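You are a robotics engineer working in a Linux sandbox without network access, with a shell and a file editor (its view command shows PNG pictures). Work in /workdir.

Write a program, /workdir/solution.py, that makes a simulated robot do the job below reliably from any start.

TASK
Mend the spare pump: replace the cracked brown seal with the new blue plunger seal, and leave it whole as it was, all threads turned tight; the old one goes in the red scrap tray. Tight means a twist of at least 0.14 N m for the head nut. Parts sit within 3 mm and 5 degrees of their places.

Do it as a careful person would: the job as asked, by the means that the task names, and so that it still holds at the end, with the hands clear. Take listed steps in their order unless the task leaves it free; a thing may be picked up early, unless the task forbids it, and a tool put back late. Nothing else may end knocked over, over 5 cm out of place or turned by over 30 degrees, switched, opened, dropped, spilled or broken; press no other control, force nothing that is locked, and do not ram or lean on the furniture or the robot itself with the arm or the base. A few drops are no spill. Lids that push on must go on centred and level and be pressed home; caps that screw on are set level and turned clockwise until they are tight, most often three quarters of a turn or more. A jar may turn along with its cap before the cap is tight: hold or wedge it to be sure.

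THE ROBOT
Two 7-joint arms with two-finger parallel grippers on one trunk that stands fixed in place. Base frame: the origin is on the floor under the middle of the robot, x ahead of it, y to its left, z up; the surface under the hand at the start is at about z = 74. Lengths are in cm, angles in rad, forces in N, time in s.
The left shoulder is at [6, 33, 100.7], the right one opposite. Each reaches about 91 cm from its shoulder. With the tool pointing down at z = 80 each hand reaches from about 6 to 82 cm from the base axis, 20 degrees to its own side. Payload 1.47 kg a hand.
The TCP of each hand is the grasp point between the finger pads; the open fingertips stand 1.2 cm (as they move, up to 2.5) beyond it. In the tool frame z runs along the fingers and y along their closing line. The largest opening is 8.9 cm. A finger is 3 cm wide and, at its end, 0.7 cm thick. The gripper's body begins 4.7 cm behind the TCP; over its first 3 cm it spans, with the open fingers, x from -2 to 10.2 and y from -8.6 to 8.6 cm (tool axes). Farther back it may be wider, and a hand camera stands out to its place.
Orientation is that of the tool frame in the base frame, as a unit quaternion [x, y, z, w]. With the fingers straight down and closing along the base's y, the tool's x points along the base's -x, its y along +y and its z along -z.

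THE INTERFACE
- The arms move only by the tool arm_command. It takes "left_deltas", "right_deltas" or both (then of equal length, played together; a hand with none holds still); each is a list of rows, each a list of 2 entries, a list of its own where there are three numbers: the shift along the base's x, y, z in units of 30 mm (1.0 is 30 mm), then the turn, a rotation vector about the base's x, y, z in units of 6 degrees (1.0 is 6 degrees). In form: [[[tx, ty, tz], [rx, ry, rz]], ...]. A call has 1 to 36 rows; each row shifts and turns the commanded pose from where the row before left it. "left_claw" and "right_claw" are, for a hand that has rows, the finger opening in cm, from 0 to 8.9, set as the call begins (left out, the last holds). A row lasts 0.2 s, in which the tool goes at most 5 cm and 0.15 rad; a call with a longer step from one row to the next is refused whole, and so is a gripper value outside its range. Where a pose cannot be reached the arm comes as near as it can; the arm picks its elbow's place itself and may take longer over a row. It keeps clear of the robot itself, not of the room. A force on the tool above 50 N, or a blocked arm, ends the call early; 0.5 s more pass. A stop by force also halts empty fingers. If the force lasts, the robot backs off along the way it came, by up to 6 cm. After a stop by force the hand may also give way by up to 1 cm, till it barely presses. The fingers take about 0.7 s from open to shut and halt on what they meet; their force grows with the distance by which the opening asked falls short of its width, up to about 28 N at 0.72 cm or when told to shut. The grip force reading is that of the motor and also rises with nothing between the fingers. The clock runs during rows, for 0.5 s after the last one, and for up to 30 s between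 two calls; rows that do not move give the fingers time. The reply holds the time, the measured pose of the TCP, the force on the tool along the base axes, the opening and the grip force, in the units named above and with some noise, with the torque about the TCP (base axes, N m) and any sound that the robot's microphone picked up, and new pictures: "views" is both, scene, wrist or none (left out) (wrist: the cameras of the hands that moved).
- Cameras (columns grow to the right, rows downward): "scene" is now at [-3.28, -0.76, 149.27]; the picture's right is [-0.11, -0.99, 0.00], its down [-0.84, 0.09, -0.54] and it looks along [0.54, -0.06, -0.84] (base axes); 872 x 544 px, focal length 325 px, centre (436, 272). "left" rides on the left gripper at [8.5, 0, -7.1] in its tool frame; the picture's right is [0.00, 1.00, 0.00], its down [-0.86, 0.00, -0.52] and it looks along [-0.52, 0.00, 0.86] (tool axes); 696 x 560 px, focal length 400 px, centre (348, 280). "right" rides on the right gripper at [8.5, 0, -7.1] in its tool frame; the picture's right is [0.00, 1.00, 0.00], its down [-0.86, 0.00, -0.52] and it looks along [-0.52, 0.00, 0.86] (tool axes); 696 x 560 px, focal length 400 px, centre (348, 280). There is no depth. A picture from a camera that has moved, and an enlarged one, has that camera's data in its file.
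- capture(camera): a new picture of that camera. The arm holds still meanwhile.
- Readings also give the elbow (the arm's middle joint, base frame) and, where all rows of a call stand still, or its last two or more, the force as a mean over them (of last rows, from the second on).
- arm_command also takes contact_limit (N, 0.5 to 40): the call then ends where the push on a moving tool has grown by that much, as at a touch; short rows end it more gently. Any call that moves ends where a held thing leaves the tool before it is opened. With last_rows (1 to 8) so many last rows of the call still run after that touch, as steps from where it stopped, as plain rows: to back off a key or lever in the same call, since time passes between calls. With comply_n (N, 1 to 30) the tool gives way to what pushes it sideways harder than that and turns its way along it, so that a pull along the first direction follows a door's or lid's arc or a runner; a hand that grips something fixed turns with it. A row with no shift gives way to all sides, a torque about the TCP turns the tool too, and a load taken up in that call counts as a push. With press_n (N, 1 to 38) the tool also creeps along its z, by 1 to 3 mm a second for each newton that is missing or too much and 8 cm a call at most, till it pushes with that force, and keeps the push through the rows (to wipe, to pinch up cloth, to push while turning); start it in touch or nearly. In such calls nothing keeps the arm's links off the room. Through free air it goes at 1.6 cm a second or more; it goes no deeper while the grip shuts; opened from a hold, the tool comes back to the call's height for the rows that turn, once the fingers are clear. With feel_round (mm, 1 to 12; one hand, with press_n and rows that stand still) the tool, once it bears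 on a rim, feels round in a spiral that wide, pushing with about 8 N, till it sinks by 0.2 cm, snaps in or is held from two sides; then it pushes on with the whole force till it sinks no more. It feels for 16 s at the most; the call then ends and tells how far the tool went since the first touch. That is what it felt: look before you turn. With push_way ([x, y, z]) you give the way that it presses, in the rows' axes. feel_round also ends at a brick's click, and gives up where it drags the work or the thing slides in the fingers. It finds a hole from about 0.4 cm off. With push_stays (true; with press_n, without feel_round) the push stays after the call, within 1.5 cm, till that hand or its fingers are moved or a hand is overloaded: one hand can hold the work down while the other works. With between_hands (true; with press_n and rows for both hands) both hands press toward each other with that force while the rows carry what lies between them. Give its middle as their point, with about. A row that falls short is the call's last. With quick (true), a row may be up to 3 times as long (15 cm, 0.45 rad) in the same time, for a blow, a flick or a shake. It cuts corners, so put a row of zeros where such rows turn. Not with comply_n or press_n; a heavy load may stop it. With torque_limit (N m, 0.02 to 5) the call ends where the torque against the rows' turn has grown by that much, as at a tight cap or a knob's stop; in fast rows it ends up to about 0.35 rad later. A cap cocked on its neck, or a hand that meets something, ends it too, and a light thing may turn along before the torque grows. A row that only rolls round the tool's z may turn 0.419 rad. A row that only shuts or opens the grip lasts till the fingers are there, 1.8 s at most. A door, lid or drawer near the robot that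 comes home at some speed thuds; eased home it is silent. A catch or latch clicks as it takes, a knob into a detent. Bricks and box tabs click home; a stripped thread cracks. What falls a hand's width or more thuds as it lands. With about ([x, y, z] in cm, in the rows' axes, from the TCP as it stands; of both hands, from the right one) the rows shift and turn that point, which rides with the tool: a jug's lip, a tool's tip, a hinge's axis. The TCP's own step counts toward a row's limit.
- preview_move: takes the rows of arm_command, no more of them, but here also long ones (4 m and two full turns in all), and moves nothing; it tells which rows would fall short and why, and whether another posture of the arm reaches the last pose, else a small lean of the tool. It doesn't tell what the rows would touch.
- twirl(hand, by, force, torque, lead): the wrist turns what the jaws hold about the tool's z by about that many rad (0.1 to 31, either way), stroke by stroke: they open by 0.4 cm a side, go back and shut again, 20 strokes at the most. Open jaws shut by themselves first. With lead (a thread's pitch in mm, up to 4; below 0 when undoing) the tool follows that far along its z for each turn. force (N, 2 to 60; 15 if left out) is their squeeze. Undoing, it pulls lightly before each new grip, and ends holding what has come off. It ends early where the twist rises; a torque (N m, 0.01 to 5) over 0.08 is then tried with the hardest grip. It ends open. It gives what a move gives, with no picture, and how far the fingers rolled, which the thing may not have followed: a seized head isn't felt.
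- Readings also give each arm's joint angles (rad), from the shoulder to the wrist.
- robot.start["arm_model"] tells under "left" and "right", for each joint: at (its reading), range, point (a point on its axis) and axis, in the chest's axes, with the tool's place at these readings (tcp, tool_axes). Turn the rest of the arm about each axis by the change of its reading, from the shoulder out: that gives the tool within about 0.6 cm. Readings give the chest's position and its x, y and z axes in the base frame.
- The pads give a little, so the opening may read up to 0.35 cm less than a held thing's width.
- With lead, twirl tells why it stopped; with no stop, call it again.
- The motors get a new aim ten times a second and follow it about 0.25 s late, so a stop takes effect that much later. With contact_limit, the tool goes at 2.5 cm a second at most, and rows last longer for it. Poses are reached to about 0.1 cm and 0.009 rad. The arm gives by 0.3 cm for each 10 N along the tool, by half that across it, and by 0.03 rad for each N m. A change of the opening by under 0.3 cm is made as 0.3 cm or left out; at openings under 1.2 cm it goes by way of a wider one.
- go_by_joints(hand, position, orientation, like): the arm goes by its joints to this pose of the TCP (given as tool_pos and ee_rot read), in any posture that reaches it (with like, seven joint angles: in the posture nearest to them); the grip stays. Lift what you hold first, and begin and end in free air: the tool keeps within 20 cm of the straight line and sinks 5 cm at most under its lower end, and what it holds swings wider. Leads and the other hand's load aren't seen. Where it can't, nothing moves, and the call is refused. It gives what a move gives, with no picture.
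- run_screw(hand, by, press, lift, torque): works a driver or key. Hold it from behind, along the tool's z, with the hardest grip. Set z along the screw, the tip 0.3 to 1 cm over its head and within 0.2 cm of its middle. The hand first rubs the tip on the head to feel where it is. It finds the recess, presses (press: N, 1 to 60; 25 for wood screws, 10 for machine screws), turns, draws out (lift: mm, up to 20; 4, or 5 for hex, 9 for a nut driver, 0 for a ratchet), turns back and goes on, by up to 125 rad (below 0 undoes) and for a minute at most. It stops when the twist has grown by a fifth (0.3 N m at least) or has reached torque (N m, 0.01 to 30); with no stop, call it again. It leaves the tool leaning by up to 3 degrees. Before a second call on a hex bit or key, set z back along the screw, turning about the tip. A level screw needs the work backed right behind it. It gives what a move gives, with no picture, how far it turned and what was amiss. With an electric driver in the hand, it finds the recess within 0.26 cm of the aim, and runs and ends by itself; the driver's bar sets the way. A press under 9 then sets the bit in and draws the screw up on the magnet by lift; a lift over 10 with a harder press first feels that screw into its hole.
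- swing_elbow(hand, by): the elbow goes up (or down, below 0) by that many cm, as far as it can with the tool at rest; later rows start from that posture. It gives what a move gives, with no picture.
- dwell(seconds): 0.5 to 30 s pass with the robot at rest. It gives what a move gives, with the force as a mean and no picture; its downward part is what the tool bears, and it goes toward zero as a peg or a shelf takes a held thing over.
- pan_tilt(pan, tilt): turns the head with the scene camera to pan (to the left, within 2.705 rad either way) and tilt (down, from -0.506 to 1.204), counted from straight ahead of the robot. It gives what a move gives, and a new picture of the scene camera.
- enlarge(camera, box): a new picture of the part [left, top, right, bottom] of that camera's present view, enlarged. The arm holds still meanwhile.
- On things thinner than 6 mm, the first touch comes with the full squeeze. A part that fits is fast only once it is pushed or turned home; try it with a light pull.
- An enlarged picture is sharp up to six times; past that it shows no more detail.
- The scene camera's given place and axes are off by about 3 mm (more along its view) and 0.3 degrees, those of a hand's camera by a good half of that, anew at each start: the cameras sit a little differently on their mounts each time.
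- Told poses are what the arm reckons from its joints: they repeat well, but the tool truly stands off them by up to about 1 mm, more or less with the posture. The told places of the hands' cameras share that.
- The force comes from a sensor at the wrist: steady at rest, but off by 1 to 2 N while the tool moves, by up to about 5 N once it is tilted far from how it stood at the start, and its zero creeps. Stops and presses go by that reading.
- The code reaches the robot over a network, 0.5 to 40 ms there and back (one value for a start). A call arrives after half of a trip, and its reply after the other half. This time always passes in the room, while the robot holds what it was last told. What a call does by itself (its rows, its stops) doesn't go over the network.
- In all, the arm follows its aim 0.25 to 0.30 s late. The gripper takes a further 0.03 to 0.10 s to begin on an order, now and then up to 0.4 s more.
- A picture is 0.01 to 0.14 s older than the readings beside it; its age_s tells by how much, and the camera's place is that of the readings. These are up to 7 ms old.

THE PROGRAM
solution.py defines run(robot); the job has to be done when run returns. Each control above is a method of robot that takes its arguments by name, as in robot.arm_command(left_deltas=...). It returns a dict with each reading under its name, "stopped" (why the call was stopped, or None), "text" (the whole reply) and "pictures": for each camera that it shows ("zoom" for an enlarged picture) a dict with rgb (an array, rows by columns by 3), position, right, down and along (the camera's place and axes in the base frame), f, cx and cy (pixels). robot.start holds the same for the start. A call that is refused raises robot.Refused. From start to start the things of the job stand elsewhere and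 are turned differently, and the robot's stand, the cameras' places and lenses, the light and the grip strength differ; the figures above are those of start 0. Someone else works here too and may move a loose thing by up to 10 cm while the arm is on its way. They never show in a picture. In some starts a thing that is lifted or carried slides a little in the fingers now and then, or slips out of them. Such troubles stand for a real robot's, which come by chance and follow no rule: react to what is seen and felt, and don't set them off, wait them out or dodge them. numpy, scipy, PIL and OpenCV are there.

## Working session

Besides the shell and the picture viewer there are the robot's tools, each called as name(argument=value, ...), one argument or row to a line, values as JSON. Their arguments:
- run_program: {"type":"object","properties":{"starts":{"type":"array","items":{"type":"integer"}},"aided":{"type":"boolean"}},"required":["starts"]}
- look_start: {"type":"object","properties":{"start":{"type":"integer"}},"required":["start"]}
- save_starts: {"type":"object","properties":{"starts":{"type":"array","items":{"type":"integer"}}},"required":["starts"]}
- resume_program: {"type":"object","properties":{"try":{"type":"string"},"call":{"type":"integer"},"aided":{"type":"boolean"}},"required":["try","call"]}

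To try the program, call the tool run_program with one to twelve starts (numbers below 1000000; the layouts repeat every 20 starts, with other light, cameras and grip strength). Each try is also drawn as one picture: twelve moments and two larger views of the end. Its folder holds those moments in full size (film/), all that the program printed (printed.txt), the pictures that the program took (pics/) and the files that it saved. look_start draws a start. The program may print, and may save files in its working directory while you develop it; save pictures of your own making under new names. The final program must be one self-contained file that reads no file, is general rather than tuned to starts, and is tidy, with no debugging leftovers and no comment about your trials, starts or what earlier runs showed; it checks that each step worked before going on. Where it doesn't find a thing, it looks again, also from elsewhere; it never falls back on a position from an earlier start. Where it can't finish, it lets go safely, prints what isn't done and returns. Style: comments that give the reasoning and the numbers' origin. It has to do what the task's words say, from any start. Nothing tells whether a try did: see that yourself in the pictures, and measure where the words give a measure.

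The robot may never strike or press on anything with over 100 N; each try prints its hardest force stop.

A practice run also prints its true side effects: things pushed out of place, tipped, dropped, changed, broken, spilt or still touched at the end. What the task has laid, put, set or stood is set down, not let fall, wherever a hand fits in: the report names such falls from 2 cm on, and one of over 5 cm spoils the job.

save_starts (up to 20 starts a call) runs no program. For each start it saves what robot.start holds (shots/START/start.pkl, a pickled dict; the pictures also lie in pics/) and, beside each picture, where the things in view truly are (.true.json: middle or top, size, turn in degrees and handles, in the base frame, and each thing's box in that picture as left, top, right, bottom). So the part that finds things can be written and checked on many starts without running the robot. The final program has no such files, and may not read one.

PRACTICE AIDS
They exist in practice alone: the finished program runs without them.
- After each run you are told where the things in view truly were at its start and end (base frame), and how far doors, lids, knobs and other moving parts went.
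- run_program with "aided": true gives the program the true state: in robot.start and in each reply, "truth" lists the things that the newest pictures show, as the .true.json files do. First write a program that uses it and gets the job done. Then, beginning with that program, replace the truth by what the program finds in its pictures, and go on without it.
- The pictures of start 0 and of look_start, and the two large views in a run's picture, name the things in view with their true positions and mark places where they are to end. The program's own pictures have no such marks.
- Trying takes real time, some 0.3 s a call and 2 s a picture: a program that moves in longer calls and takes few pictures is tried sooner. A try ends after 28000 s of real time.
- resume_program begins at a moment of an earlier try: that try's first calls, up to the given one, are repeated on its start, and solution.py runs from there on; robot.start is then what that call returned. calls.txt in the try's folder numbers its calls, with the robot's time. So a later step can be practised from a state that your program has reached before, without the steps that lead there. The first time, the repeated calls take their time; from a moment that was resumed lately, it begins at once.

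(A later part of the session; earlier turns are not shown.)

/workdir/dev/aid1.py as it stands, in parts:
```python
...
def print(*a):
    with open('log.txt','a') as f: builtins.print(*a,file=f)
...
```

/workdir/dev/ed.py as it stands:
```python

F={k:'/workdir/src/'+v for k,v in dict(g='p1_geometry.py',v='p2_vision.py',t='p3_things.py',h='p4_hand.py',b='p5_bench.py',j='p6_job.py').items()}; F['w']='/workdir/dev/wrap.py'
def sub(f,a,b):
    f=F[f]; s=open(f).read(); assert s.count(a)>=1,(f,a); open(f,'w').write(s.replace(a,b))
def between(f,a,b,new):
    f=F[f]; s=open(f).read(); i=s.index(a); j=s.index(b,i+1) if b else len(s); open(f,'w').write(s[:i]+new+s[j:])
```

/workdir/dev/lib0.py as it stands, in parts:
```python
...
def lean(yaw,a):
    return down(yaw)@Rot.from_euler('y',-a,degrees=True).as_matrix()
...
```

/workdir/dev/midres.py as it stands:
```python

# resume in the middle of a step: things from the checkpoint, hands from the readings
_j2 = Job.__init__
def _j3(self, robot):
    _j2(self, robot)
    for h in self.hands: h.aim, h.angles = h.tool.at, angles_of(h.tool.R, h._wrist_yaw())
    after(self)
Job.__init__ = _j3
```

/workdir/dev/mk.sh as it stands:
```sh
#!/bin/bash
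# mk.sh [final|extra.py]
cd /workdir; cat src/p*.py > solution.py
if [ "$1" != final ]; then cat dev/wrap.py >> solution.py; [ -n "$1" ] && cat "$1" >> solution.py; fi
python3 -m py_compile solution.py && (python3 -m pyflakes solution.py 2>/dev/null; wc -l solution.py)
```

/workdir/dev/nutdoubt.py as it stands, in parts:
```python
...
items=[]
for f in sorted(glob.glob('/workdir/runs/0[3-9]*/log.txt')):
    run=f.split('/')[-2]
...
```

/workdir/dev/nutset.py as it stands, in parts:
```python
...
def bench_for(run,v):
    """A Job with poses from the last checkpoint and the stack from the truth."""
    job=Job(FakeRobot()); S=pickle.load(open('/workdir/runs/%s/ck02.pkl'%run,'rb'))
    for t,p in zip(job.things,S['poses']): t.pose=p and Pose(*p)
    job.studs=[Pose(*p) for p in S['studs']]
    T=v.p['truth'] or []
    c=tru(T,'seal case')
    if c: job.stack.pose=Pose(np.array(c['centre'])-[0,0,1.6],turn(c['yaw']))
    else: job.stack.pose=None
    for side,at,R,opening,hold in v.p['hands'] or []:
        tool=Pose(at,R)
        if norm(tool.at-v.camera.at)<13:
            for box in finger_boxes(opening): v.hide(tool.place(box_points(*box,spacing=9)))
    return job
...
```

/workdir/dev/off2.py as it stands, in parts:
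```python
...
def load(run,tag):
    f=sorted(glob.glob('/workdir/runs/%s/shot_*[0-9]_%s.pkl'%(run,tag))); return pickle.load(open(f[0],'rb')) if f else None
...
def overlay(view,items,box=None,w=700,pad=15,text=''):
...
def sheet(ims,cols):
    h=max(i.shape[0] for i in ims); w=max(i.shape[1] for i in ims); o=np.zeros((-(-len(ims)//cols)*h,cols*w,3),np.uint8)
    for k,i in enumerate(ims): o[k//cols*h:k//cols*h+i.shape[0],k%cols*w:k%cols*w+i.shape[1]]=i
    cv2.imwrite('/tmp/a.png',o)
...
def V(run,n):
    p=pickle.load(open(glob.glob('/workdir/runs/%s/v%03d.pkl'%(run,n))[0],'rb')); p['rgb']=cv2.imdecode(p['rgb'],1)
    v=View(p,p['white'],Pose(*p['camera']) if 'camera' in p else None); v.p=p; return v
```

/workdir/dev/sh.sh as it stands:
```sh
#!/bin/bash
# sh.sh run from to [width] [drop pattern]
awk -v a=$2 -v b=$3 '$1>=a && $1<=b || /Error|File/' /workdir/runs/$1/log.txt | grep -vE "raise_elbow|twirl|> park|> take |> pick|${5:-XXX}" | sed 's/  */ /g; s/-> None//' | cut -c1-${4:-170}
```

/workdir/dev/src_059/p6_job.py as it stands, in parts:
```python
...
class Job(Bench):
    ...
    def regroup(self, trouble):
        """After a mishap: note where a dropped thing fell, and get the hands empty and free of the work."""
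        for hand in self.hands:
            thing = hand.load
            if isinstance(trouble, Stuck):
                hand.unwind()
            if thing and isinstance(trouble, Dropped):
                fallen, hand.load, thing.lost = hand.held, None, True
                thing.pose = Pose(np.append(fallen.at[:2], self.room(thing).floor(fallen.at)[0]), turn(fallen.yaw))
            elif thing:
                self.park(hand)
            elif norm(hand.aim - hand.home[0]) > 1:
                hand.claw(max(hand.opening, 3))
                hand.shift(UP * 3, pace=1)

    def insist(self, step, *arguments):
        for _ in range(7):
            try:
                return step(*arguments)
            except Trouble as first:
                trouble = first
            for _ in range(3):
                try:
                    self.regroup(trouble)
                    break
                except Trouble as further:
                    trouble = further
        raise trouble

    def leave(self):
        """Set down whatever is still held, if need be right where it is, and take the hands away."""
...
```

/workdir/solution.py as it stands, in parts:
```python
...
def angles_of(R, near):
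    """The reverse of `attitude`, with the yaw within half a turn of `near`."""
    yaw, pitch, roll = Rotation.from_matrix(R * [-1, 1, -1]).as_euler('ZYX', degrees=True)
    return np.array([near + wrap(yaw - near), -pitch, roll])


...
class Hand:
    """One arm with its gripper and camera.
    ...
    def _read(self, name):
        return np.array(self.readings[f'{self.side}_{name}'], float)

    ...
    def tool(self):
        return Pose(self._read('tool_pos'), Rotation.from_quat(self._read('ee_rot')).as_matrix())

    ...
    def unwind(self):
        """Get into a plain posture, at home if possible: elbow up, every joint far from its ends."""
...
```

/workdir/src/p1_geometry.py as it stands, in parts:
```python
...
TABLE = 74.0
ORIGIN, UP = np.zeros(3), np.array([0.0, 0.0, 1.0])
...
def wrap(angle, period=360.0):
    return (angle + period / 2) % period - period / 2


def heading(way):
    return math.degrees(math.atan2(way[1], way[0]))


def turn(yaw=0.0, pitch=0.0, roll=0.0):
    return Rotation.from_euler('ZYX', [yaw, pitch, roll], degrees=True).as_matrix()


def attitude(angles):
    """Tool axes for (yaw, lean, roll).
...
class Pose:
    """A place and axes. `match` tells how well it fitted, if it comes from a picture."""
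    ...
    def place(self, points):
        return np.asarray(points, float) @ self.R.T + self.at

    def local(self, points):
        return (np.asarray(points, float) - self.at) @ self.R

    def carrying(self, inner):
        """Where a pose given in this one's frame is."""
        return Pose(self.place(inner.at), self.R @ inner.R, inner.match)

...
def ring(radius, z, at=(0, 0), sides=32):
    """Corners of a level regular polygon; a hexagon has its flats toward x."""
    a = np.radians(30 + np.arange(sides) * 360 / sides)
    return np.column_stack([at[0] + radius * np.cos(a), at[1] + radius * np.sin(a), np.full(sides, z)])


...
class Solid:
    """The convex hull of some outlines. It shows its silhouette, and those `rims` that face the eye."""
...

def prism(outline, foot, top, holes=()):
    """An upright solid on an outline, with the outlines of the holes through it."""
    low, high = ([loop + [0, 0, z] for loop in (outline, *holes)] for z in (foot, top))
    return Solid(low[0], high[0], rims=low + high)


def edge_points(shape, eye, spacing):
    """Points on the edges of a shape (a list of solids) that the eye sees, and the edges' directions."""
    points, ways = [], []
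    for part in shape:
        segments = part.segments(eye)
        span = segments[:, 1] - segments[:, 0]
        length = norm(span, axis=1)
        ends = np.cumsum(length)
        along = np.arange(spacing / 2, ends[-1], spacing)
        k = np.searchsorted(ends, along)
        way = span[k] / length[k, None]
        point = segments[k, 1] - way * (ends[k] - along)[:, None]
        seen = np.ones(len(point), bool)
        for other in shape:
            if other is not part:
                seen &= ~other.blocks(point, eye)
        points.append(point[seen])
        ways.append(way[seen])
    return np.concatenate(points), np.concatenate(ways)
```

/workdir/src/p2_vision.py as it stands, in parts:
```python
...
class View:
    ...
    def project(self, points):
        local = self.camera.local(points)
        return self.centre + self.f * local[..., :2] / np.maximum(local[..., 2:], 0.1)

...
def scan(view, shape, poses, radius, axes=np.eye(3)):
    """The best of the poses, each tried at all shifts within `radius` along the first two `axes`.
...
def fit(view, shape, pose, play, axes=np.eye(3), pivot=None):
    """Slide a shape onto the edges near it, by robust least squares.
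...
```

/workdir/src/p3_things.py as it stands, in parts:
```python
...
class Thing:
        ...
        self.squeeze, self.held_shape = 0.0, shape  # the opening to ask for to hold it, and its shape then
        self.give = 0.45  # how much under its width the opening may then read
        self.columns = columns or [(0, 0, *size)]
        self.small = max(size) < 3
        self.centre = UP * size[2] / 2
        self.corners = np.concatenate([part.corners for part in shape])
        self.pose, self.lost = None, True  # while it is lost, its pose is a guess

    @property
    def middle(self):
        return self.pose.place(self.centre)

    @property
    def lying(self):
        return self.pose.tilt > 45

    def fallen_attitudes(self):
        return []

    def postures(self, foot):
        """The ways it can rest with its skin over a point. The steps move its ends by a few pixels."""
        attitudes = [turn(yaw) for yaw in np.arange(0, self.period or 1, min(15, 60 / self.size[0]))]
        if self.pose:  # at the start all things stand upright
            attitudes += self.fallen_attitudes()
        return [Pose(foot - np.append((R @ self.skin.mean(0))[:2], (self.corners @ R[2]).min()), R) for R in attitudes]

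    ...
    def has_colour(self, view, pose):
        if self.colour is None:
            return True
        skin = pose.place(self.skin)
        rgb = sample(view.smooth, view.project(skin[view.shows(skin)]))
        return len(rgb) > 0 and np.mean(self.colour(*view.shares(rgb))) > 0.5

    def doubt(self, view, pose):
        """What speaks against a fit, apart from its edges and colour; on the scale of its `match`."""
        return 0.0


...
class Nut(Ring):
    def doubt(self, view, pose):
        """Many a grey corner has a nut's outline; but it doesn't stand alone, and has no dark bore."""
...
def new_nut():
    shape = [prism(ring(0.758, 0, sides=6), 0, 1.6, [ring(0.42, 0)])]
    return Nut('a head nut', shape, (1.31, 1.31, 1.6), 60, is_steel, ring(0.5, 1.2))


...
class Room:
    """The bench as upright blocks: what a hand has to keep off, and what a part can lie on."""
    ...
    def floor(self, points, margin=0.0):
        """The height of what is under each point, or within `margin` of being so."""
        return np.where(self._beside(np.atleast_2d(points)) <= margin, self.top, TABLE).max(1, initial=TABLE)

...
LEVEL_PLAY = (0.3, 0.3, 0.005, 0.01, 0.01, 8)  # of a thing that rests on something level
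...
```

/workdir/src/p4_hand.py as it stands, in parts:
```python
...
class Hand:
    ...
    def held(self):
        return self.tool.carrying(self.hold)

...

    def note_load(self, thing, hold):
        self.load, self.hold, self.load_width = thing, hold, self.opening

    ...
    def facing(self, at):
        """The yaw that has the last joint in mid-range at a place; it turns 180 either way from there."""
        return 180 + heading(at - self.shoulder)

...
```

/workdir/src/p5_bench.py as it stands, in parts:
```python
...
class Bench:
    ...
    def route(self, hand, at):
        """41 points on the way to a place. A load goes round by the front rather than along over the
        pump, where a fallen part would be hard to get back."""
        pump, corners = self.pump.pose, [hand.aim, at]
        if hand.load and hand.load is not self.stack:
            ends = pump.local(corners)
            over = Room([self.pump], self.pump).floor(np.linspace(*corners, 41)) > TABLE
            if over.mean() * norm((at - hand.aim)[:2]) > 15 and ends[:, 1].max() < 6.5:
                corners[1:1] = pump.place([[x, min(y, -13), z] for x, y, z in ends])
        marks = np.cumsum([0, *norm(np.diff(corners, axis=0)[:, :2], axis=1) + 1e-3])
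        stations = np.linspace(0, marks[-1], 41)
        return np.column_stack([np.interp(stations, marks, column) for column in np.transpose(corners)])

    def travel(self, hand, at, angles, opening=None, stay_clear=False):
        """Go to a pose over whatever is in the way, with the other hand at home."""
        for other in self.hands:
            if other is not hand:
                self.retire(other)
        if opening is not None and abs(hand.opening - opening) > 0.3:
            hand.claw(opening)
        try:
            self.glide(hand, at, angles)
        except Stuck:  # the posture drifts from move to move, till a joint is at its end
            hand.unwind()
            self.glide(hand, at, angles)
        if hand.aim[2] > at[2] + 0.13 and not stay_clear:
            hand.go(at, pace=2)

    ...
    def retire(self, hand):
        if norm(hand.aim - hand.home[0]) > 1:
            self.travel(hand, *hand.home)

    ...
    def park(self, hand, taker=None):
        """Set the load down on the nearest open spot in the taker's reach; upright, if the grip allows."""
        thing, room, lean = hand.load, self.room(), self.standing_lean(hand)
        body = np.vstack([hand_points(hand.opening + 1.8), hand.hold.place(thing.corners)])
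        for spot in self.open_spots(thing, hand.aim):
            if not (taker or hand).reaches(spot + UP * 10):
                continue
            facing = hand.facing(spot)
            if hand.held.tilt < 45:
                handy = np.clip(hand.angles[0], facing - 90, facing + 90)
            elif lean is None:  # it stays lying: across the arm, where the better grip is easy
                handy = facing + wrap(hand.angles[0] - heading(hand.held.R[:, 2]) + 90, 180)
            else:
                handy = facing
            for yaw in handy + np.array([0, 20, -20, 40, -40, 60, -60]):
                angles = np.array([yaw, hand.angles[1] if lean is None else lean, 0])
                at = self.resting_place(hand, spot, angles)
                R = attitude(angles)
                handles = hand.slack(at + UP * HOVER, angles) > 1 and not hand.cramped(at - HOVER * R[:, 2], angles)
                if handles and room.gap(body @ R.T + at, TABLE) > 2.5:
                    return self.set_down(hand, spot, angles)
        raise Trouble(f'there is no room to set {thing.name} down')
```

```bash
cd /workdir && cat src/p*.py > solution.py; cat >> solution.py <<'E'

def run(robot):
    np.set_printoptions(precision=2, suppress=True)
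    h = Hand(robot, 'left'); h.angles = angles_of(h.tool.R, 110); print(h.aim, h.angles, h._read('joint angles'))
    c = h._call
    def call(control, **k):
        try: return c(control, **k)
        except Trouble as e: print('NO', control); raise
        finally: print(control, h.tool.at, h._read('joint angles'))
    h._call = call
    h.unwind()
E
```

```text
(no output)
```

resume_program(
  try="065_start529",
  call=228,
)

```text
start 529: the program ran to its end; ended at 631 s after 2 calls; force stops 0; side effects: none; picture: runs/069_start529/film.png
truly, at the start (base frame, cm): blue plunger seal middle [43.7, -8.1, 74.5], turned -177.0 degrees; seal case middle [61.5, 10.0, 83.4], turned -90.0 degrees; brass pump head middle [61.5, 10.0, 86.2], turned -90.0 degrees; head nut middle [61.5, 15.6, 87.8], turned -90.0 degrees; head nut middle [61.5, 4.4, 87.8], turned -90.0 degrees; red scrap tray top [45.6, -19.3, 74.4], turned -146.0 degrees; red scrap tray middle [45.6, -19.3, 75.3], turned -146.0 degrees; tee socket wrench middle [62.0, -23.0, 79.5], turned -90.0 degrees
truly, at the end (base frame, cm): blue plunger seal middle [61.5, 12.1, 82.3], turned -90.0 degrees; blue plunger seal middle [43.7, -8.1, 74.5], turned -177.0 degrees; seal case middle [61.6, 31.0, 75.6], turned -90.0 degrees; brass pump head middle [61.6, 31.0, 78.4], turned -90.0 degrees; head nut middle [52.5, 28.0, 74.8], turned 13.0 degrees; head nut middle [49.6, 3.9, 74.8], turned -74.0 degrees; cracked brown seal middle [46.6, 10.3, 74.5], turned -90.0 degrees; red scrap tray top [45.6, -19.3, 74.4], turned -146.0 degrees
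[44.12 16.62 79.2 ] [110.47 -65.24  -0.05] [ 0.11  0.84 -0.32  2.42 -1.32 -1.39 -0.03]
arm_command [ 44.    16.59 109.23] [ 0.2  -0.03 -0.42  2.23 -1.87 -1.21  1.02]
go_by_joints [ 25.    44.97 110.01] [-0.3  -0.87 -0.14  2.33 -0.11  1.67 -2.5 ]
```

```bash
cd /workdir && cat > /tmp/e.py <<'E'
exec(open('/workdir/dev/ed.py').read())
sub('h','''    def note_load(self''','''    @property
    def turned_over(self):
        """Whether the wrist is bent the wrong way round, as it can be after a strong lean."""
        return self._read('joint angles')[5] < 0

    def note_load(self''')
sub('b','''                self.retire(other)
        if opening''','''                self.retire(other)
        if hand.turned_over and hand.load is None:
            with contextlib.suppress(Trouble):
                hand.unwind()
        if opening''')
sub('j','''            if isinstance(trouble, Stuck):
                hand.unwind()
''','''            if isinstance(trouble, Stuck):
                with contextlib.suppress(Trouble):
                    hand.unwind()
''')
sub('j','''                    trouble = further
        raise trouble''','''                    trouble = further
            if any(hand.load for hand in self.hands):  # the step would begin by opening the fingers
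                break
        raise trouble''')
between('b','''        """41 points on the way''','''        marks = np.cumsum([0, *norm(np.diff(corners''','''        """41 points on the way to a place. A load comes to the pump and leaves it straight by the front:
        over the round motor, a fallen part would roll far."""
        pump, corners = self.pump.pose, [hand.aim, at]
        if hand.load and hand.load is not self.stack:
            ends = pump.local(corners)
            over = Room([self.pump], self.pump).floor(np.linspace(*corners, 41)) > TABLE
            if over.mean() * norm((at - hand.aim)[:2]) > (15 if over.all() else 8) and ends[:, 1].max() < 6.5:
                corners[1:1] = pump.place([[x, min(y, -13), z] for x, y, z in ends])
''')
between('b','''            if hand.held.tilt < 45:
                handy''','''            for yaw in handy''','''            if thing is self.wrench and lean is not None:  # with its handle across the right arm, as in the stand
                stood = Pose(ORIGIN, attitude([facing, lean, 0])).carrying(hand.hold)
                handy = facing + wrap(self.hands[1].facing(spot) - 80 - stood.yaw, 180)
            elif hand.held.tilt < 45:
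                handy = np.clip(hand.angles[0], facing - 90, facing + 90)
            elif lean is None:  # it stays lying: across the arm, where the better grip is easy
                handy = facing + wrap(hand.angles[0] - heading(hand.held.R[:, 2]) + 90, 180)
            else:
                handy = facing
''')
E
python3 /tmp/e.py; cat > /tmp/v.py <<'E'
exec(open('/workdir/dev/off2.py').read())
ims=[]; nut=new_nut(); nut.pose=Pose(ORIGIN)
for n in (15,17,18,20,22,23):
    v=V('065_start507',n); poses=nut.postures(np.array([41.2,8.9,74.8])); best=None
    for _, group in itertools.groupby(poses, lambda pose: round(pose.R[2, 2], 1)):
        rough=scan(v,nut.shape,list(group),1.3); pose=fit(v,nut.shape,rough,LEVEL_PLAY,pivot=rough.place(nut.centre))
        print(n,'tilt %.0f rough %.2f fit %.2f colour %s doubt %.2f'%(rough.tilt,rough.match,pose.match,nut.has_colour(v,pose),nut.doubt(v,pose)),pose.place(nut.centre),heading(pose.R[:,2]))
    c=v.project(np.array([41.2,8.9,75.4]))
    ims.append(overlay(v,[(nut.shape,pose)],box=[*(c-50),*(c+50)],w=420,text=str(n)))
sheet(ims,3)
E
python3 /tmp/v.py
```

```text
15 tilt 0 rough 0.21 fit 0.48 colour True doubt 0.64 [41.24  8.98 75.6 ] -7.87687259041746
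15 tilt 90 rough 0.31 fit 0.60 colour True doubt 0.21 [40.89  7.83 75.46] 5.183050356392197
17 tilt 0 rough 0.26 fit 0.38 colour True doubt 0.71 [41.06  9.06 75.6 ] 64.8073692900322
17 tilt 90 rough 0.58 fit 0.78 colour True doubt 0.10 [41.03  9.05 75.46] 67.96717369213358
18 tilt 0 rough 0.36 fit 0.52 colour True doubt 0.67 [41.05  8.89 75.6 ] -53.588150466686805
18 tilt 90 rough 0.47 fit 0.62 colour True doubt 0.22 [41.33  9.25 75.46] 158.32130386112064
20 tilt 0 rough 0.24 fit 0.56 colour True doubt 0.80 [41.16  9.5  75.6 ] 16.149013881856803
20 tilt 90 rough 0.48 fit 0.85 colour True doubt 0.28 [41.23  9.34 75.46] 67.72606728708328
22 tilt 0 rough 0.31 fit 0.50 colour True doubt 0.71 [41.15  8.86 75.6 ] -6.053627640145141
22 tilt 90 rough 0.46 fit 0.70 colour True doubt 0.17 [40.92  9.47 75.46] 158.2338451438581
23 tilt 0 rough 0.24 fit 0.43 colour True doubt 0.67 [40.94  9.26 75.6 ] -7.199995208584092
23 tilt 90 rough 0.61 fit 0.82 colour True doubt 0.03 [41.04  8.98 75.46] 67.98121838935677
```

View /tmp/a.png

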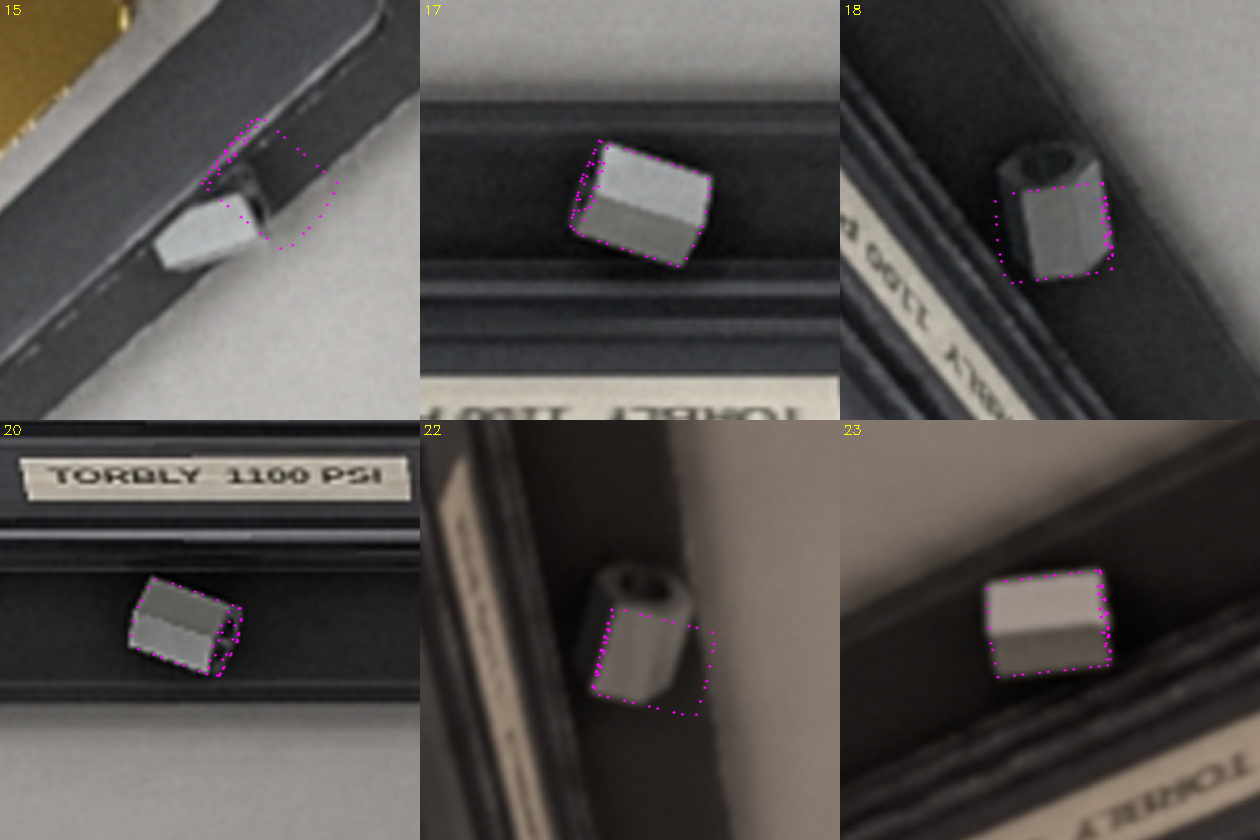

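```bash
cd /workdir && cat > /tmp/v.py <<'E'
exec(open('/workdir/dev/off2.py').read())
class Faceted(Solid):
    def segments(self, eye):
        low, high = self.rims[0], self.rims[2]
        out = low[:, :2] / norm(low[0, :2]); 
        mid = (low + np.roll(low, -1, 0))[:, :2] / 2
        front = ((eye[:2] - mid) * mid).sum(1) > 0
        return np.concatenate([super().segments(eye), np.stack([low, high], 1)[front & np.roll(front, 1)]])
nut=new_nut(); nut.pose=Pose(ORIGIN)
s=nut.shape[0]; fac=[Faceted(s.corners,rims=s.rims)]
cases=[('065_start507',n,[41.2,8.9,74.8]) for n in (15,17,18,20,22,23)]+[('063_start516',n,p) for n,p in ((14,[59.75,22.35,74.]),(54,[36.5,34.9,74.]),(55,[36.5,34.9,74.]),(65,[36.5,34.9,74.]),(52,[36.5,34.9,74.]))]
for run,n,p in cases:
    v=V(run,n); poses=nut.postures(np.array(p)); ly=[q for q in poses if q.tilt>45]
    for name,shape in (('plain',nut.shape),('facet',fac)):
        o=[]
        for g in (ly[:6],ly[6:]):
            rough=scan(v,shape,g,1.3); pose=fit(v,shape,rough,LEVEL_PLAY,pivot=rough.place(nut.centre))
            o.append('axis %4.0f rough %.2f fit %.2f doubt %.2f = %.2f'%(heading(pose.R[:,2])%180,rough.match,pose.match,nut.doubt(v,pose),pose.match-nut.doubt(v,pose)))
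        print(n,name,' | '.join(o))
E
python3 /tmp/v.py
```

```text
15 plain axis    5 rough 0.31 fit 0.60 doubt 0.21 = 0.40 | axis  174 rough 0.29 fit 0.73 doubt 0.17 = 0.56
15 facet axis   66 rough 0.28 fit 0.63 doubt 0.14 = 0.49 | axis   85 rough 0.21 fit 0.49 doubt 0.61 = -0.12
17 plain axis   68 rough 0.58 fit 0.78 doubt 0.10 = 0.68 | axis   85 rough 0.38 fit 0.47 doubt 0.31 = 0.16
17 facet axis   68 rough 0.60 fit 0.83 doubt 0.09 = 0.74 | axis   87 rough 0.36 fit 0.61 doubt 0.28 = 0.33
18 plain axis    3 rough 0.44 fit 0.61 doubt 0.24 = 0.38 | axis  158 rough 0.47 fit 0.62 doubt 0.22 = 0.40
18 facet axis   69 rough 0.40 fit 0.93 doubt 0.21 = 0.73 | axis  159 rough 0.33 fit 0.56 doubt 0.22 = 0.33
20 plain axis   68 rough 0.48 fit 0.85 doubt 0.28 = 0.58 | axis   88 rough 0.35 fit 0.59 doubt 0.20 = 0.39
20 facet axis   68 rough 0.49 fit 0.92 doubt 0.28 = 0.63 | axis   91 rough 0.34 fit 0.51 doubt 0.24 = 0.27
22 plain axis  175 rough 0.45 fit 0.64 doubt 0.23 = 0.41 | axis  158 rough 0.46 fit 0.70 doubt 0.17 = 0.52
22 facet axis   69 rough 0.36 fit 0.86 doubt 0.22 = 0.64 | axis  159 rough 0.31 fit 0.65 doubt 0.19 = 0.46
23 plain axis   68 rough 0.61 fit 0.82 doubt 0.03 = 0.80 | axis  157 rough 0.27 fit 0.48 doubt 0.67 = -0.20
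23 facet axis   68 rough 0.59 fit 0.80 doubt 0.02 = 0.78 | axis   68 rough 0.27 fit 0.81 doubt 0.02 = 0.79
14 plain axis  174 rough 0.39 fit 0.78 doubt 0.23 = 0.56 | axis  173 rough 0.37 fit 0.78 doubt 0.24 = 0.55
14 facet axis  174 rough 0.37 fit 0.81 doubt 0.22 = 0.59 | axis  173 rough 0.35 fit 0.82 doubt 0.24 = 0.59
54 plain axis   29 rough 0.49 fit 0.97 doubt 0.02 = 0.95 | axis  119 rough 0.34 fit 0.42 doubt 0.05 = 0.37
54 facet axis   28 rough 0.56 fit 0.94 doubt 0.03 = 0.91 | axis  119 rough 0.20 fit 0.33 doubt 0.05 = 0.28
55 plain axis   28 rough 0.40 fit 0.62 doubt 0.03 = 0.59 | axis  113 rough 0.35 fit 0.45 doubt 0.15 = 0.31
55 facet axis   28 rough 0.40 fit 0.68 doubt 0.03 = 0.65 | axis  116 rough 0.33 fit 0.29 doubt 0.14 = 0.16
65 plain axis   29 rough 0.36 fit 0.72 doubt 0.00 = 0.72 | axis  136 rough 0.30 fit 0.65 doubt 0.31 = 0.34
65 facet axis   29 rough 0.37 fit 0.76 doubt 0.00 = 0.76 | axis  108 rough 0.26 fit 0.41 doubt 0.08 = 0.32
52 plain axis   28 rough 0.35 fit 0.80 doubt 0.08 = 0.71 | axis  119 rough 0.37 fit 0.49 doubt 0.01 = 0.48
52 facet axis   29 rough 0.39 fit 0.86 doubt 0.06 = 0.80 | axis  119 rough 0.23 fit 0.39 doubt 0.01 = 0.37
```

```bash
cd /workdir && cat > /tmp/e.py <<'E'
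exec(open('/workdir/dev/ed.py').read())
between('g','def prism(','def edge_points','''class Faceted(Solid):
    """A prism round the z axis that also shows the edges between the sides that face the eye."""

    def segments(self, eye):
        low, high = np.split(self.corners, 2)
        sides = (low + np.roll(low, -1, 0))[:, :2] / 2
        facing = ((eye[:2] - sides) * sides).sum(1) > 0
        return np.concatenate([super().segments(eye), np.stack([low, high], 1)[facing & np.roll(facing, 1)]])


def prism(outline, foot, top, holes=(), kind=Solid):
    """An upright solid on an outline, with the outlines of the holes through it."""
    low, high = ([loop + [0, 0, z] for loop in (outline, *holes)] for z in (foot, top))
    return kind(low[0], high[0], rims=low + high)


''')
sub('t',"0, 1.6, [ring(0.42, 0)])]","0, 1.6, [ring(0.42, 0)], Faceted)]")
E
python3 /tmp/e.py; cat > /tmp/v.py <<'E'
exec(open('/workdir/dev/off2.py').read())
import re
from multiprocessing import Pool
nut=new_nut(); nut.pose=Pose(ORIGIN); fac=nut.shape; plain=[Solid(fac[0].corners,rims=fac[0].rims)]
def one(d):
    run=os.path.basename(d); out=[]
    S=pickle.load(open(d+'/ck02.pkl','rb')); studs=[Pose(*p) for p in S['studs']]
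    log=re.sub(' +',' ',open(d+'/log.txt').read())
    seen={int(m[1]):np.array([float(m[k]) for k in (2,3,4)]) for m in re.finditer(r'see v(\d+) nut -> True P\[ ?([-\d.]+) ([-\d.]+) (74\.) ?\]',log)}
    for f in sorted(glob.glob(d+'/v*.pkl')):
        n=int(f[-7:-4]); v=V(run,n); H=v.p['hands']
        if not H: continue
        def both(kind,fn):
            a,b=fn(plain),fn(fac)
            if max(a.match,b.match)>(.45 if kind!='hold' else .25): out.append((kind,run,n,*(b.at-a.at),wrap(b.yaw-a.yaw,60),a.match,b.match))
        if n in seen:
            both('table',lambda s:fit(v,s,scan(v,s,[Pose(seen[n],turn(y)) for y in range(0,60,15)],1.3),LEVEL_PLAY))
        for side,at,R,op,hold in H:
            tool=Pose(at,R)
            if norm(v.camera.at-at)>13: continue
            for st in studs:
                if v.f>900 and norm(at-st.at-UP*6)<1 and abs(op-3)<.4:
                    both('seated',lambda s:fit(v,s,scan(v,s,[Pose(st.at,turn(y)) for y in range(0,60,10)],.4),LEVEL_PLAY))
                    both('on',lambda s:fit(v,s,scan(v,s,[Pose(st.at+UP*r,turn(y)) for r in np.arange(0,1.4,.1) for y in range(0,60,10)],.06),(.03,.03,.3,.01,.01,8)))
                if v.f<900 and op<1.45 and norm((at-st.at)[:2])<.6 and hold:
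                    held=tool.carrying(Pose(*hold)); sq=Pose(held.at,tool.R@attitude(ORIGIN)@turn(30))
                    both('hold',lambda s:scan(v,s,[sq],1,tool.R))
                if side=='right' and 1.5<op<1.8 and hold and norm((tool.carrying(Pose(*hold)).at-st.at)[:2])<4:
                    both('dock',lambda s:fit(v,s,scan(v,s,[Pose(st.at,turn(y)) for y in range(0,60,4)],.6),LEVEL_PLAY))
    return out
with Pool(2) as p: r=sum(p.map(one,sorted(glob.glob('/workdir/runs/046_start*')+glob.glob('/workdir/runs/043_start*'))),[])
np.set_printoptions(precision=3)
for k in ('table','seated','on','hold','dock'):
    a=np.array([x[3:] for x in r if x[0]==k]); print(k,len(a),'mean',a.mean(0),'\n   absmax',abs(a[:,:4]).max(0),'sd',a[:,:4].std(0),'min match',a[:,4:].min(0))
    for x in r:
        if x[0]==k and (abs(x[6])>3 or max(map(abs,x[3:6]))>.08): print('     ',x[1:3],np.array(x[3:]))
E
OMP_NUM_THREADS=1 python3 /tmp/v.py
```

```text
table 61 mean [0.    0.    0.    0.188 0.894 0.889] 
   absmax [0.002 0.001 0.    1.312] sd [0.    0.    0.    0.324] min match [0.673 0.692]
seated 144 mean [ 0.     0.    -0.    -0.015  0.881  0.889] 
   absmax [0.011 0.009 0.003 1.459] sd [0.001 0.001 0.001 0.322] min match [0.568 0.602]
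on 144 mean [ 0.     0.    -0.     0.062  0.913  0.917] 
   absmax [0.007 0.012 0.018 0.298] sd [0.001 0.002 0.002 0.082] min match [0.834 0.849]
hold 48 mean [ 0.006 -0.     0.     0.     0.506  0.49 ] 
   absmax [0.078 0.059 0.    0.   ] sd [0.029 0.02  0.    0.   ] min match [0.411 0.391]
dock 55 mean [-0.001  0.001 -0.    -0.213  0.948  0.945] 
   absmax [0.003 0.006 0.    1.878] sd [0.001 0.001 0.    0.682] min match [0.893 0.877]
```

```bash
cd /workdir; for p in 507:440 518:1190 529:584; do s=${p%:*}; t=${p#*:}; echo == $s; awk -v t=$t '$2>t-2.5 && $2<t+1.5' runs/065_start$s/calls.txt | tr '\n' ';'; done
cat dev/midres.py > /tmp/x507.py; cat >> /tmp/x507.py <<'E'
RESUME=('065_start507',3,4)
def after(j):
    j.nuts[1].pose=j.pump.pose.carrying(Pose([5.7,-7,0])); j.nuts[1].lost=True
E
cat dev/midres.py > /tmp/x518.py; cat >> /tmp/x518.py <<'E'
RESUME=('065_start518',11)
def after(j):
    j.wrench.pose=Pose([43.47,-2.34,74],turn(82)); j.wrench.lost=True
E
cat dev/midres.py > /tmp/x529.py; cat >> /tmp/x529.py <<'E'
RESUME=('065_start529',6,8)
def after(j):
    j.old_seal.pose=j.pump.pose.carrying(Pose([10.6,-4.9,.8])); j.old_seal.lost=True
E
dev/mk.sh /tmp/x507.py
```

```text
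== 507
96 438.0 s arm_command;97 439.1 s dwell;98 440.0 s arm_command;99 441.2 s arm_command;== 518
465 1188.1 s arm_command;466 1189.1 s dwell;467 1190.3 s arm_command;== 529
196 582.0 s arm_command;197 583.0 s dwell;198 584.2 s arm_command;1933 solution.py
```

resume_program(
  try="065_start507",
  call=98,
)

```text
start 507: the program ran to its end; ended at 574 s after 85 calls; force stops 0; side effects: none; picture: runs/070_start507/film.png
truly, at the start (base frame, cm): blue plunger seal middle [35.7, -8.6, 74.5], turned -90.0 degrees; seal case middle [46.5, 10.0, 83.4], turned -90.0 degrees; brass pump head middle [46.5, 10.0, 86.2], turned -90.0 degrees; head nut middle [46.5, 15.6, 87.8], turned -90.0 degrees; head nut middle [46.5, 4.4, 87.8], turned -90.0 degrees; red scrap tray top [31.8, -21.3, 74.4], turned -129.0 degrees; tee socket wrench middle [47.0, -23.0, 79.5], turned -90.0 degrees; pump leaflet middle [71.8, 18.8, 87.3], turned -99.0 degrees; red scrap tray middle [31.8, -21.3, 75.3], turned -129.0 degrees
truly, at the end (base frame, cm): blue plunger seal middle [35.7, -8.6, 74.5], turned -90.0 degrees; seal case middle [46.5, 10.0, 83.4], turned -90.0 degrees; brass pump head middle [46.5, 10.0, 86.2], turned -90.0 degrees; head nut middle [37.6, 24.8, 74.8], turned -74.0 degrees; head nut middle [28.4, 9.9, 74.8], turned -48.0 degrees; red scrap tray top [31.8, -21.3, 74.4], turned -129.0 degrees; tee socket wrench middle [47.0, -23.0, 79.5], turned -90.0 degrees; red scrap tray middle [31.8, -21.3, 75.3], turned -129.0 degrees
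The pump is mended.
```

```bash
cd /workdir && dev/sh.sh $(ls runs | tail -1) 435 2000 150 | grep -vE "60 -> False|> confirm|^ [0-9]* \. " | head -40; dev/mk.sh /tmp/x518.py
```

```text
 450 nut_on 1  
 450 > hunt nut
 456 see v3 nut 60 -> True P[37.01 23.94 74.66] y-87.1 t90.0 m0.64
 470 see v4 nut -> False P[37.01 23.94 74.66] y-87.1 t90.0 m0.64
 470 see v3 nut 60 -> True P[40.92 8.2 75.46] y103.2 t90.0 m0.62
 482 see v5 nut -> True P[40.76 8.18 75.46] y98.3 t90.0 m0.55
 482 best_grip nut (L R) -> (R ([41.06 8.92 75.46] 2.05 0 8 -1.20 1.80 5.26) [39.56 8.92 77.49] [360. 8. 0.]) 
 496 see v6 nut -> True P[40.88 8.27 75.46] y136.0 t90.0 m0.55
 496 best_grip nut (L R) -> (R ([41.15 9.02 75.46] 2.03 0 8 -1.20 1.80 5.26) [39.65 9.02 77.53] [360. 8. 0.]) 
 504 shut_on R nut [41.15 9.02 75.46] 2.03  hold P[-0.93 -0.75 2.26] y1.8 t87.5 m0.55 open 1.58
 505 > set_down R [34.42 9.92 74. ] [316.73 7.93 0. ]
 517 best_grip nut (L R) -> (L ([34.37 9.96 74.68] 1.31 26.13 0 -0.70 1.80 0) [33.75 9.65 76.75] [26.13 0. 0. ]) 
 528 see v7 nut -> True P[33.91 9.19 74.66] y36.6 t90.0 m0.55
 528 best_grip nut (L R) -> (L ([34.47 9.77 74.66] 1.31 45.91 0 -0.70 1.80 0) [33.98 9.26 76.75] [45.91 0. 0. ]) 
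 535 shut_on L nut [34.47 9.77 74.66] 1.31  hold P[-0. -0. 2.04] y113.0 t90.0 m0.55 open 1.49
 536 > set_down L [28.42 9.91 74. ] [ 74.16 -65. 0. ]
 547 best_grip nut (L R) -> (L ([28.48 9.92 75.13] 1.31 104.06 0 0 1.80 0.00) [28.48 9.92 76.9 ] [104.06 0. 0. ]) 
 553 see v8 nut -> True P[28.57 10.56 74. ] y12.4 t0.0 m0.91
 553 best_grip nut (L R) -> (L ([28.57 10.56 74.8 ] 1.31 102.38 0 0 1.80 0.00) [28.57 10.56 76.75] [102.38 0. 0. ]) 
 559 shut_on L nut [28.57 10.56 74.8 ] 1.31  hold P[-0.06 0. 2.83] y-90.0 t0.2 m0.91 open 1.32
 560 > set_down L [28.42 9.91 74. ] [102.36 -0.02 0. ]
 574 END cpu 25
1933 solution.py
```

resume_program(
  try="065_start518",
  call=467,
)

```text
start 518: the program ran to its end; ended at 1355 s after 109 calls; force stops 0; side effects: none; picture: runs/071_start518/film.png
truly, at the start (base frame, cm): blue plunger seal middle [42.4, -21.0, 74.5], turned -146.0 degrees; seal case middle [56.5, 10.0, 83.4], turned -90.0 degrees; brass pump head middle [56.5, 10.0, 86.2], turned -90.0 degrees; head nut middle [56.5, 15.6, 87.8], turned -90.0 degrees; head nut middle [56.5, 4.4, 87.8], turned -90.0 degrees; red scrap tray top [34.7, -2.9, 74.4], turned -83.0 degrees; tee socket wrench middle [57.0, -23.0, 79.5], turned -90.0 degrees; red scrap tray middle [34.7, -2.9, 75.3], turned -83.0 degrees
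truly, at the end (base frame, cm): blue plunger seal middle [56.5, 7.9, 82.3], turned -131.0 degrees; seal case middle [56.5, 10.0, 83.4], turned -90.0 degrees; brass pump head middle [56.5, 10.0, 86.2], turned -90.0 degrees; head nut middle [56.5, 15.6, 87.8], turned -115.0 degrees; head nut middle [56.5, 4.4, 87.8], turned -114.0 degrees; cracked brown seal middle [34.8, -2.9, 74.9], turned -63.0 degrees; red scrap tray top [34.7, -3.0, 74.4], turned -83.0 degrees
The pump is mended.
```

```bash
cd /workdir && dev/sh.sh $(ls runs | tail -1) 1190 2000 150 | grep -vE "60 -> False|> confirm|^ [0-9]* \. " | head -30; dev/mk.sh /tmp/x529.py
```

```text
 1197 find_wrench R -> False P[ 57.01 -23.01 74. ] y90.0 t0.0 m0.97 P[43.47 -2.34 74. ] y82.0 t0.0 m0.00
 1197 > recover_wrench R
 1197 > hunt wrench
 1211 see v5 wrench 60 -> True P[43.59 -3.1 75.02] y80.0 t71.2 m0.90
 1211 best_grip wrench (R L) -> (R ([45.3 5.67 78.05] 1.60 -101.00 25 0.70 1.80 0) [45.32 5.78 79.95] [259. 25. 0.]) 
 1223 see v6 wrench -> True P[43.12 -3.16 74.71] y80.6 t70.3 m0.70
 1223 see v6 tray -> True P[34.63 -3.04 74. ] y97.8 t0.0 m0.66
 1223 best_grip wrench (R L) -> (R ([44.83 5.55 77.9 ] 1.60 -101.16 25 0.70 1.80 0) [44.86 5.66 79.8 ] [258.84 25. 0. ]) 
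 1238 shut_on R wrench [44.83 5.55 77.9 ] 1.60  hold P[-6.09 -0. 8.37] y-0.0 t45.4 m0.70 open 1.61
 1239 > set_down R [38.53 9.87 74. ] [132.8 -45.38 0. ]
 1254 > hunt wrench
 1260 see v7 wrench 60 -> True P[38.48 9.98 74. ] y131.7 t0.0 m0.68
 1272 shut_on R wrench [38.48 9.98 83.43] 1.60  hold P[ 6.09 -0. 8.25] y180.0 t40.2 m0.68 open 1.61
 1275 > dock R nut 18.38 60 0 1.60
 1279 measure_wrench R v8  hold P[6.16 0.08 8.23] y179.6 t40.2 m0.75 open 1.61
 1281 > ease_down R P[56.5 4.28 87. ] y78.8 t0.0 m0.00 1.60 0.05
 1298 == step 12 call 513
 1298 > tighten 0
 1298 > dock R nut 17.39 60 0 1.60
 1300 measure_wrench R v9  hold P[6.14 0.08 8.23] y179.7 t40.1 m0.73 open 1.61
 1302 > ease_down R P[56.49 15.47 87. ] y77.9 t0.0 m0.00 1.60 0.05
 1319 == step 13 call 532
 1319 > return_wrench
 1319 > dock R stand 89.97 180 0.35 2.40
 1326 measure_wrench R v10  hold P[6.11 0.06 8.27] y-179.9 t39.8 m0.81 open 1.61
 1328 > ease_down R P[ 56.97 -23.06 74.35] y89.9 t0.0 m0.00 2.40 0.05
 1350 find_wrench R -> True P[ 57.04 -23.02 74. ] y90.2 t0.0 m0.90 P[ 57.04 -23.02 74.35] y89.9 t0.2 m0.00
 1355 END cpu 28
1933 solution.py
```

resume_program(
  try="065_start529",
  call=198,
)

```text
start 529: the program ran to its end; ended at 714 s after 107 calls; force stops 0; side effects: none; picture: runs/072_start529/film.png
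truly, at the start (base frame, cm): blue plunger seal middle [43.7, -8.1, 74.5], turned -177.0 degrees; seal case middle [61.5, 10.0, 83.4], turned -90.0 degrees; brass pump head middle [61.5, 10.0, 86.2], turned -90.0 degrees; head nut middle [61.5, 15.6, 87.8], turned -90.0 degrees; head nut middle [61.5, 4.4, 87.8], turned -90.0 degrees; red scrap tray top [45.6, -19.3, 74.4], turned -146.0 degrees; red scrap tray middle [45.6, -19.3, 75.3], turned -146.0 degrees; tee socket wrench middle [62.0, -23.0, 79.5], turned -90.0 degrees
truly, at the end (base frame, cm): blue plunger seal middle [61.5, 12.1, 82.3], turned -90.0 degrees; blue plunger seal middle [61.5, 7.9, 82.3], turned 124.0 degrees; seal case middle [61.6, 31.0, 75.6], turned -90.0 degrees; brass pump head middle [61.6, 31.0, 78.4], turned -90.0 degrees; head nut middle [52.5, 28.0, 74.8], turned 13.0 degrees; head nut middle [49.6, 3.9, 74.8], turned -74.0 degrees; cracked brown seal middle [45.6, -19.3, 74.9], turned -93.0 degrees; red scrap tray top [45.6, -19.4, 74.4], turned -146.0 degrees
The pump is mended.
```

```bash
cd /workdir && dev/sh.sh $(ls runs | tail -1) 584 2000 150 | grep -vE "60 -> False|> confirm|^ [0-9]* \. " | head -36
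```

```text
 590 see v2 brown 60 -> True P[48.75 7.7 75.08] y42.6 t90.0 m0.89
 595 see v3 brown -> True P[48.55 7.66 75.08] y-116.0 t90.0 m0.93
 595 best_grip brown (L R) -> (L ([48.86 8.12 75.08] 2.15 235.55 0 -0.70 1.80 0) [49.25 8.7 76.85] [235.55 0. 0. ]) 
 604 see v4 brown -> True P[48.66 7.92 75.08] y61.3 t90.0 m0.83
 604 best_grip brown (L R) -> (L ([48.98 8.38 75.08] 2.15 235.42 0 -0.70 1.80 0) [49.37 8.95 76.85] [235.42 0. 0. ]) 
 610 shut_on L brown [48.98 8.38 75.08] 2.15  hold P[-1.21 0. 1.94] y-17.4 t89.8 m0.83 open 1.35
 611 > set_down L [46.48 9.99 74. ] [110.38 -65. 0. ]
 624 best_grip brown (L R) -> (L ([46.43 9.99 75.02] 2.15 110.42 0 0 1.80 0.00) [46.43 9.99 76.79] [110.42 0. 0. ]) 
 624 Q before [ 0.1 0.84 -0.32 2.42 -1.33 -1.39 -0.03]
 632 unwind  
 632 Q after [-0.3 -0.87 -0.14 2.33 -0.11 1.67 -2.5 ]
 638 see v5 brown -> True P[46.39 10.18 74. ] y-0.7 t0.0 m0.83
 638 best_grip brown (L R) -> (L ([46.39 10.18 74.55] 2.15 119.31 0 0 1.80 0.00) [46.39 10.18 76.75] [119.31 0. 0. ]) 
 644 shut_on L brown [46.39 10.18 74.55] 2.15  hold P[ 0.02 -0. 2.65] y-60.0 t0.3 m0.83 open 1.35
 650 see v6 tray 25 -> True P[ 45.64 -19.23 74. ] y33.4 t0.0 m0.47
 650 > set_down L [ 45.64 -19.23 74.4 ] [119.32 0.01 -0.02]
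 662 see v7 tray -> True P[ 45.64 -19.27 74. ] y33.5 t0.0 m0.55
 662 see v7 brown 9 -> True P[ 45.66 -19.3 74.4 ] y-0.3 t0.0 m0.74
 662 == step 7 call 239
 662 > fit_new_seal
 662 best_grip blue (L R) -> (L ([44.13 -7.55 74.55] 2.15 120.14 0 0 1.80 0.00) [44.13 -7.55 76.75] [120.14 0. 0. ]) 
 666 see v8 blue -> True P[43.76 -8.09 74. ] y-0.9 t0.0 m0.88
 666 see v8 tray -> True P[ 45.62 -19.34 74. ] y33.7 t0.0 m0.98
 666 best_grip blue (L R) -> (L ([43.76 -8.09 74.55] 2.15 119.11 0 0 1.80 0.00) [43.76 -8.09 76.75] [119.11 0. 0. ]) 
 674 shut_on L blue [43.76 -8.09 74.55] 2.15  hold P[ 0.02 -0. 2.77] y-59.8 t0.1 m0.88 open 2.05
 676 > slip_over_plunger L P[61.47 7.85 81.8 ] y-90.1 t0.0 m0.00
 688 check_hold L  hold P[ 0.02 -0. 2.77] y-59.8 t0.1 m0.88 open 2.05
 700 seal_on v12 blue 2.10 -> P[61.4 7.83 81.8 ] y-90.7 t0.0 m0.58 
 714 END cpu 10
```

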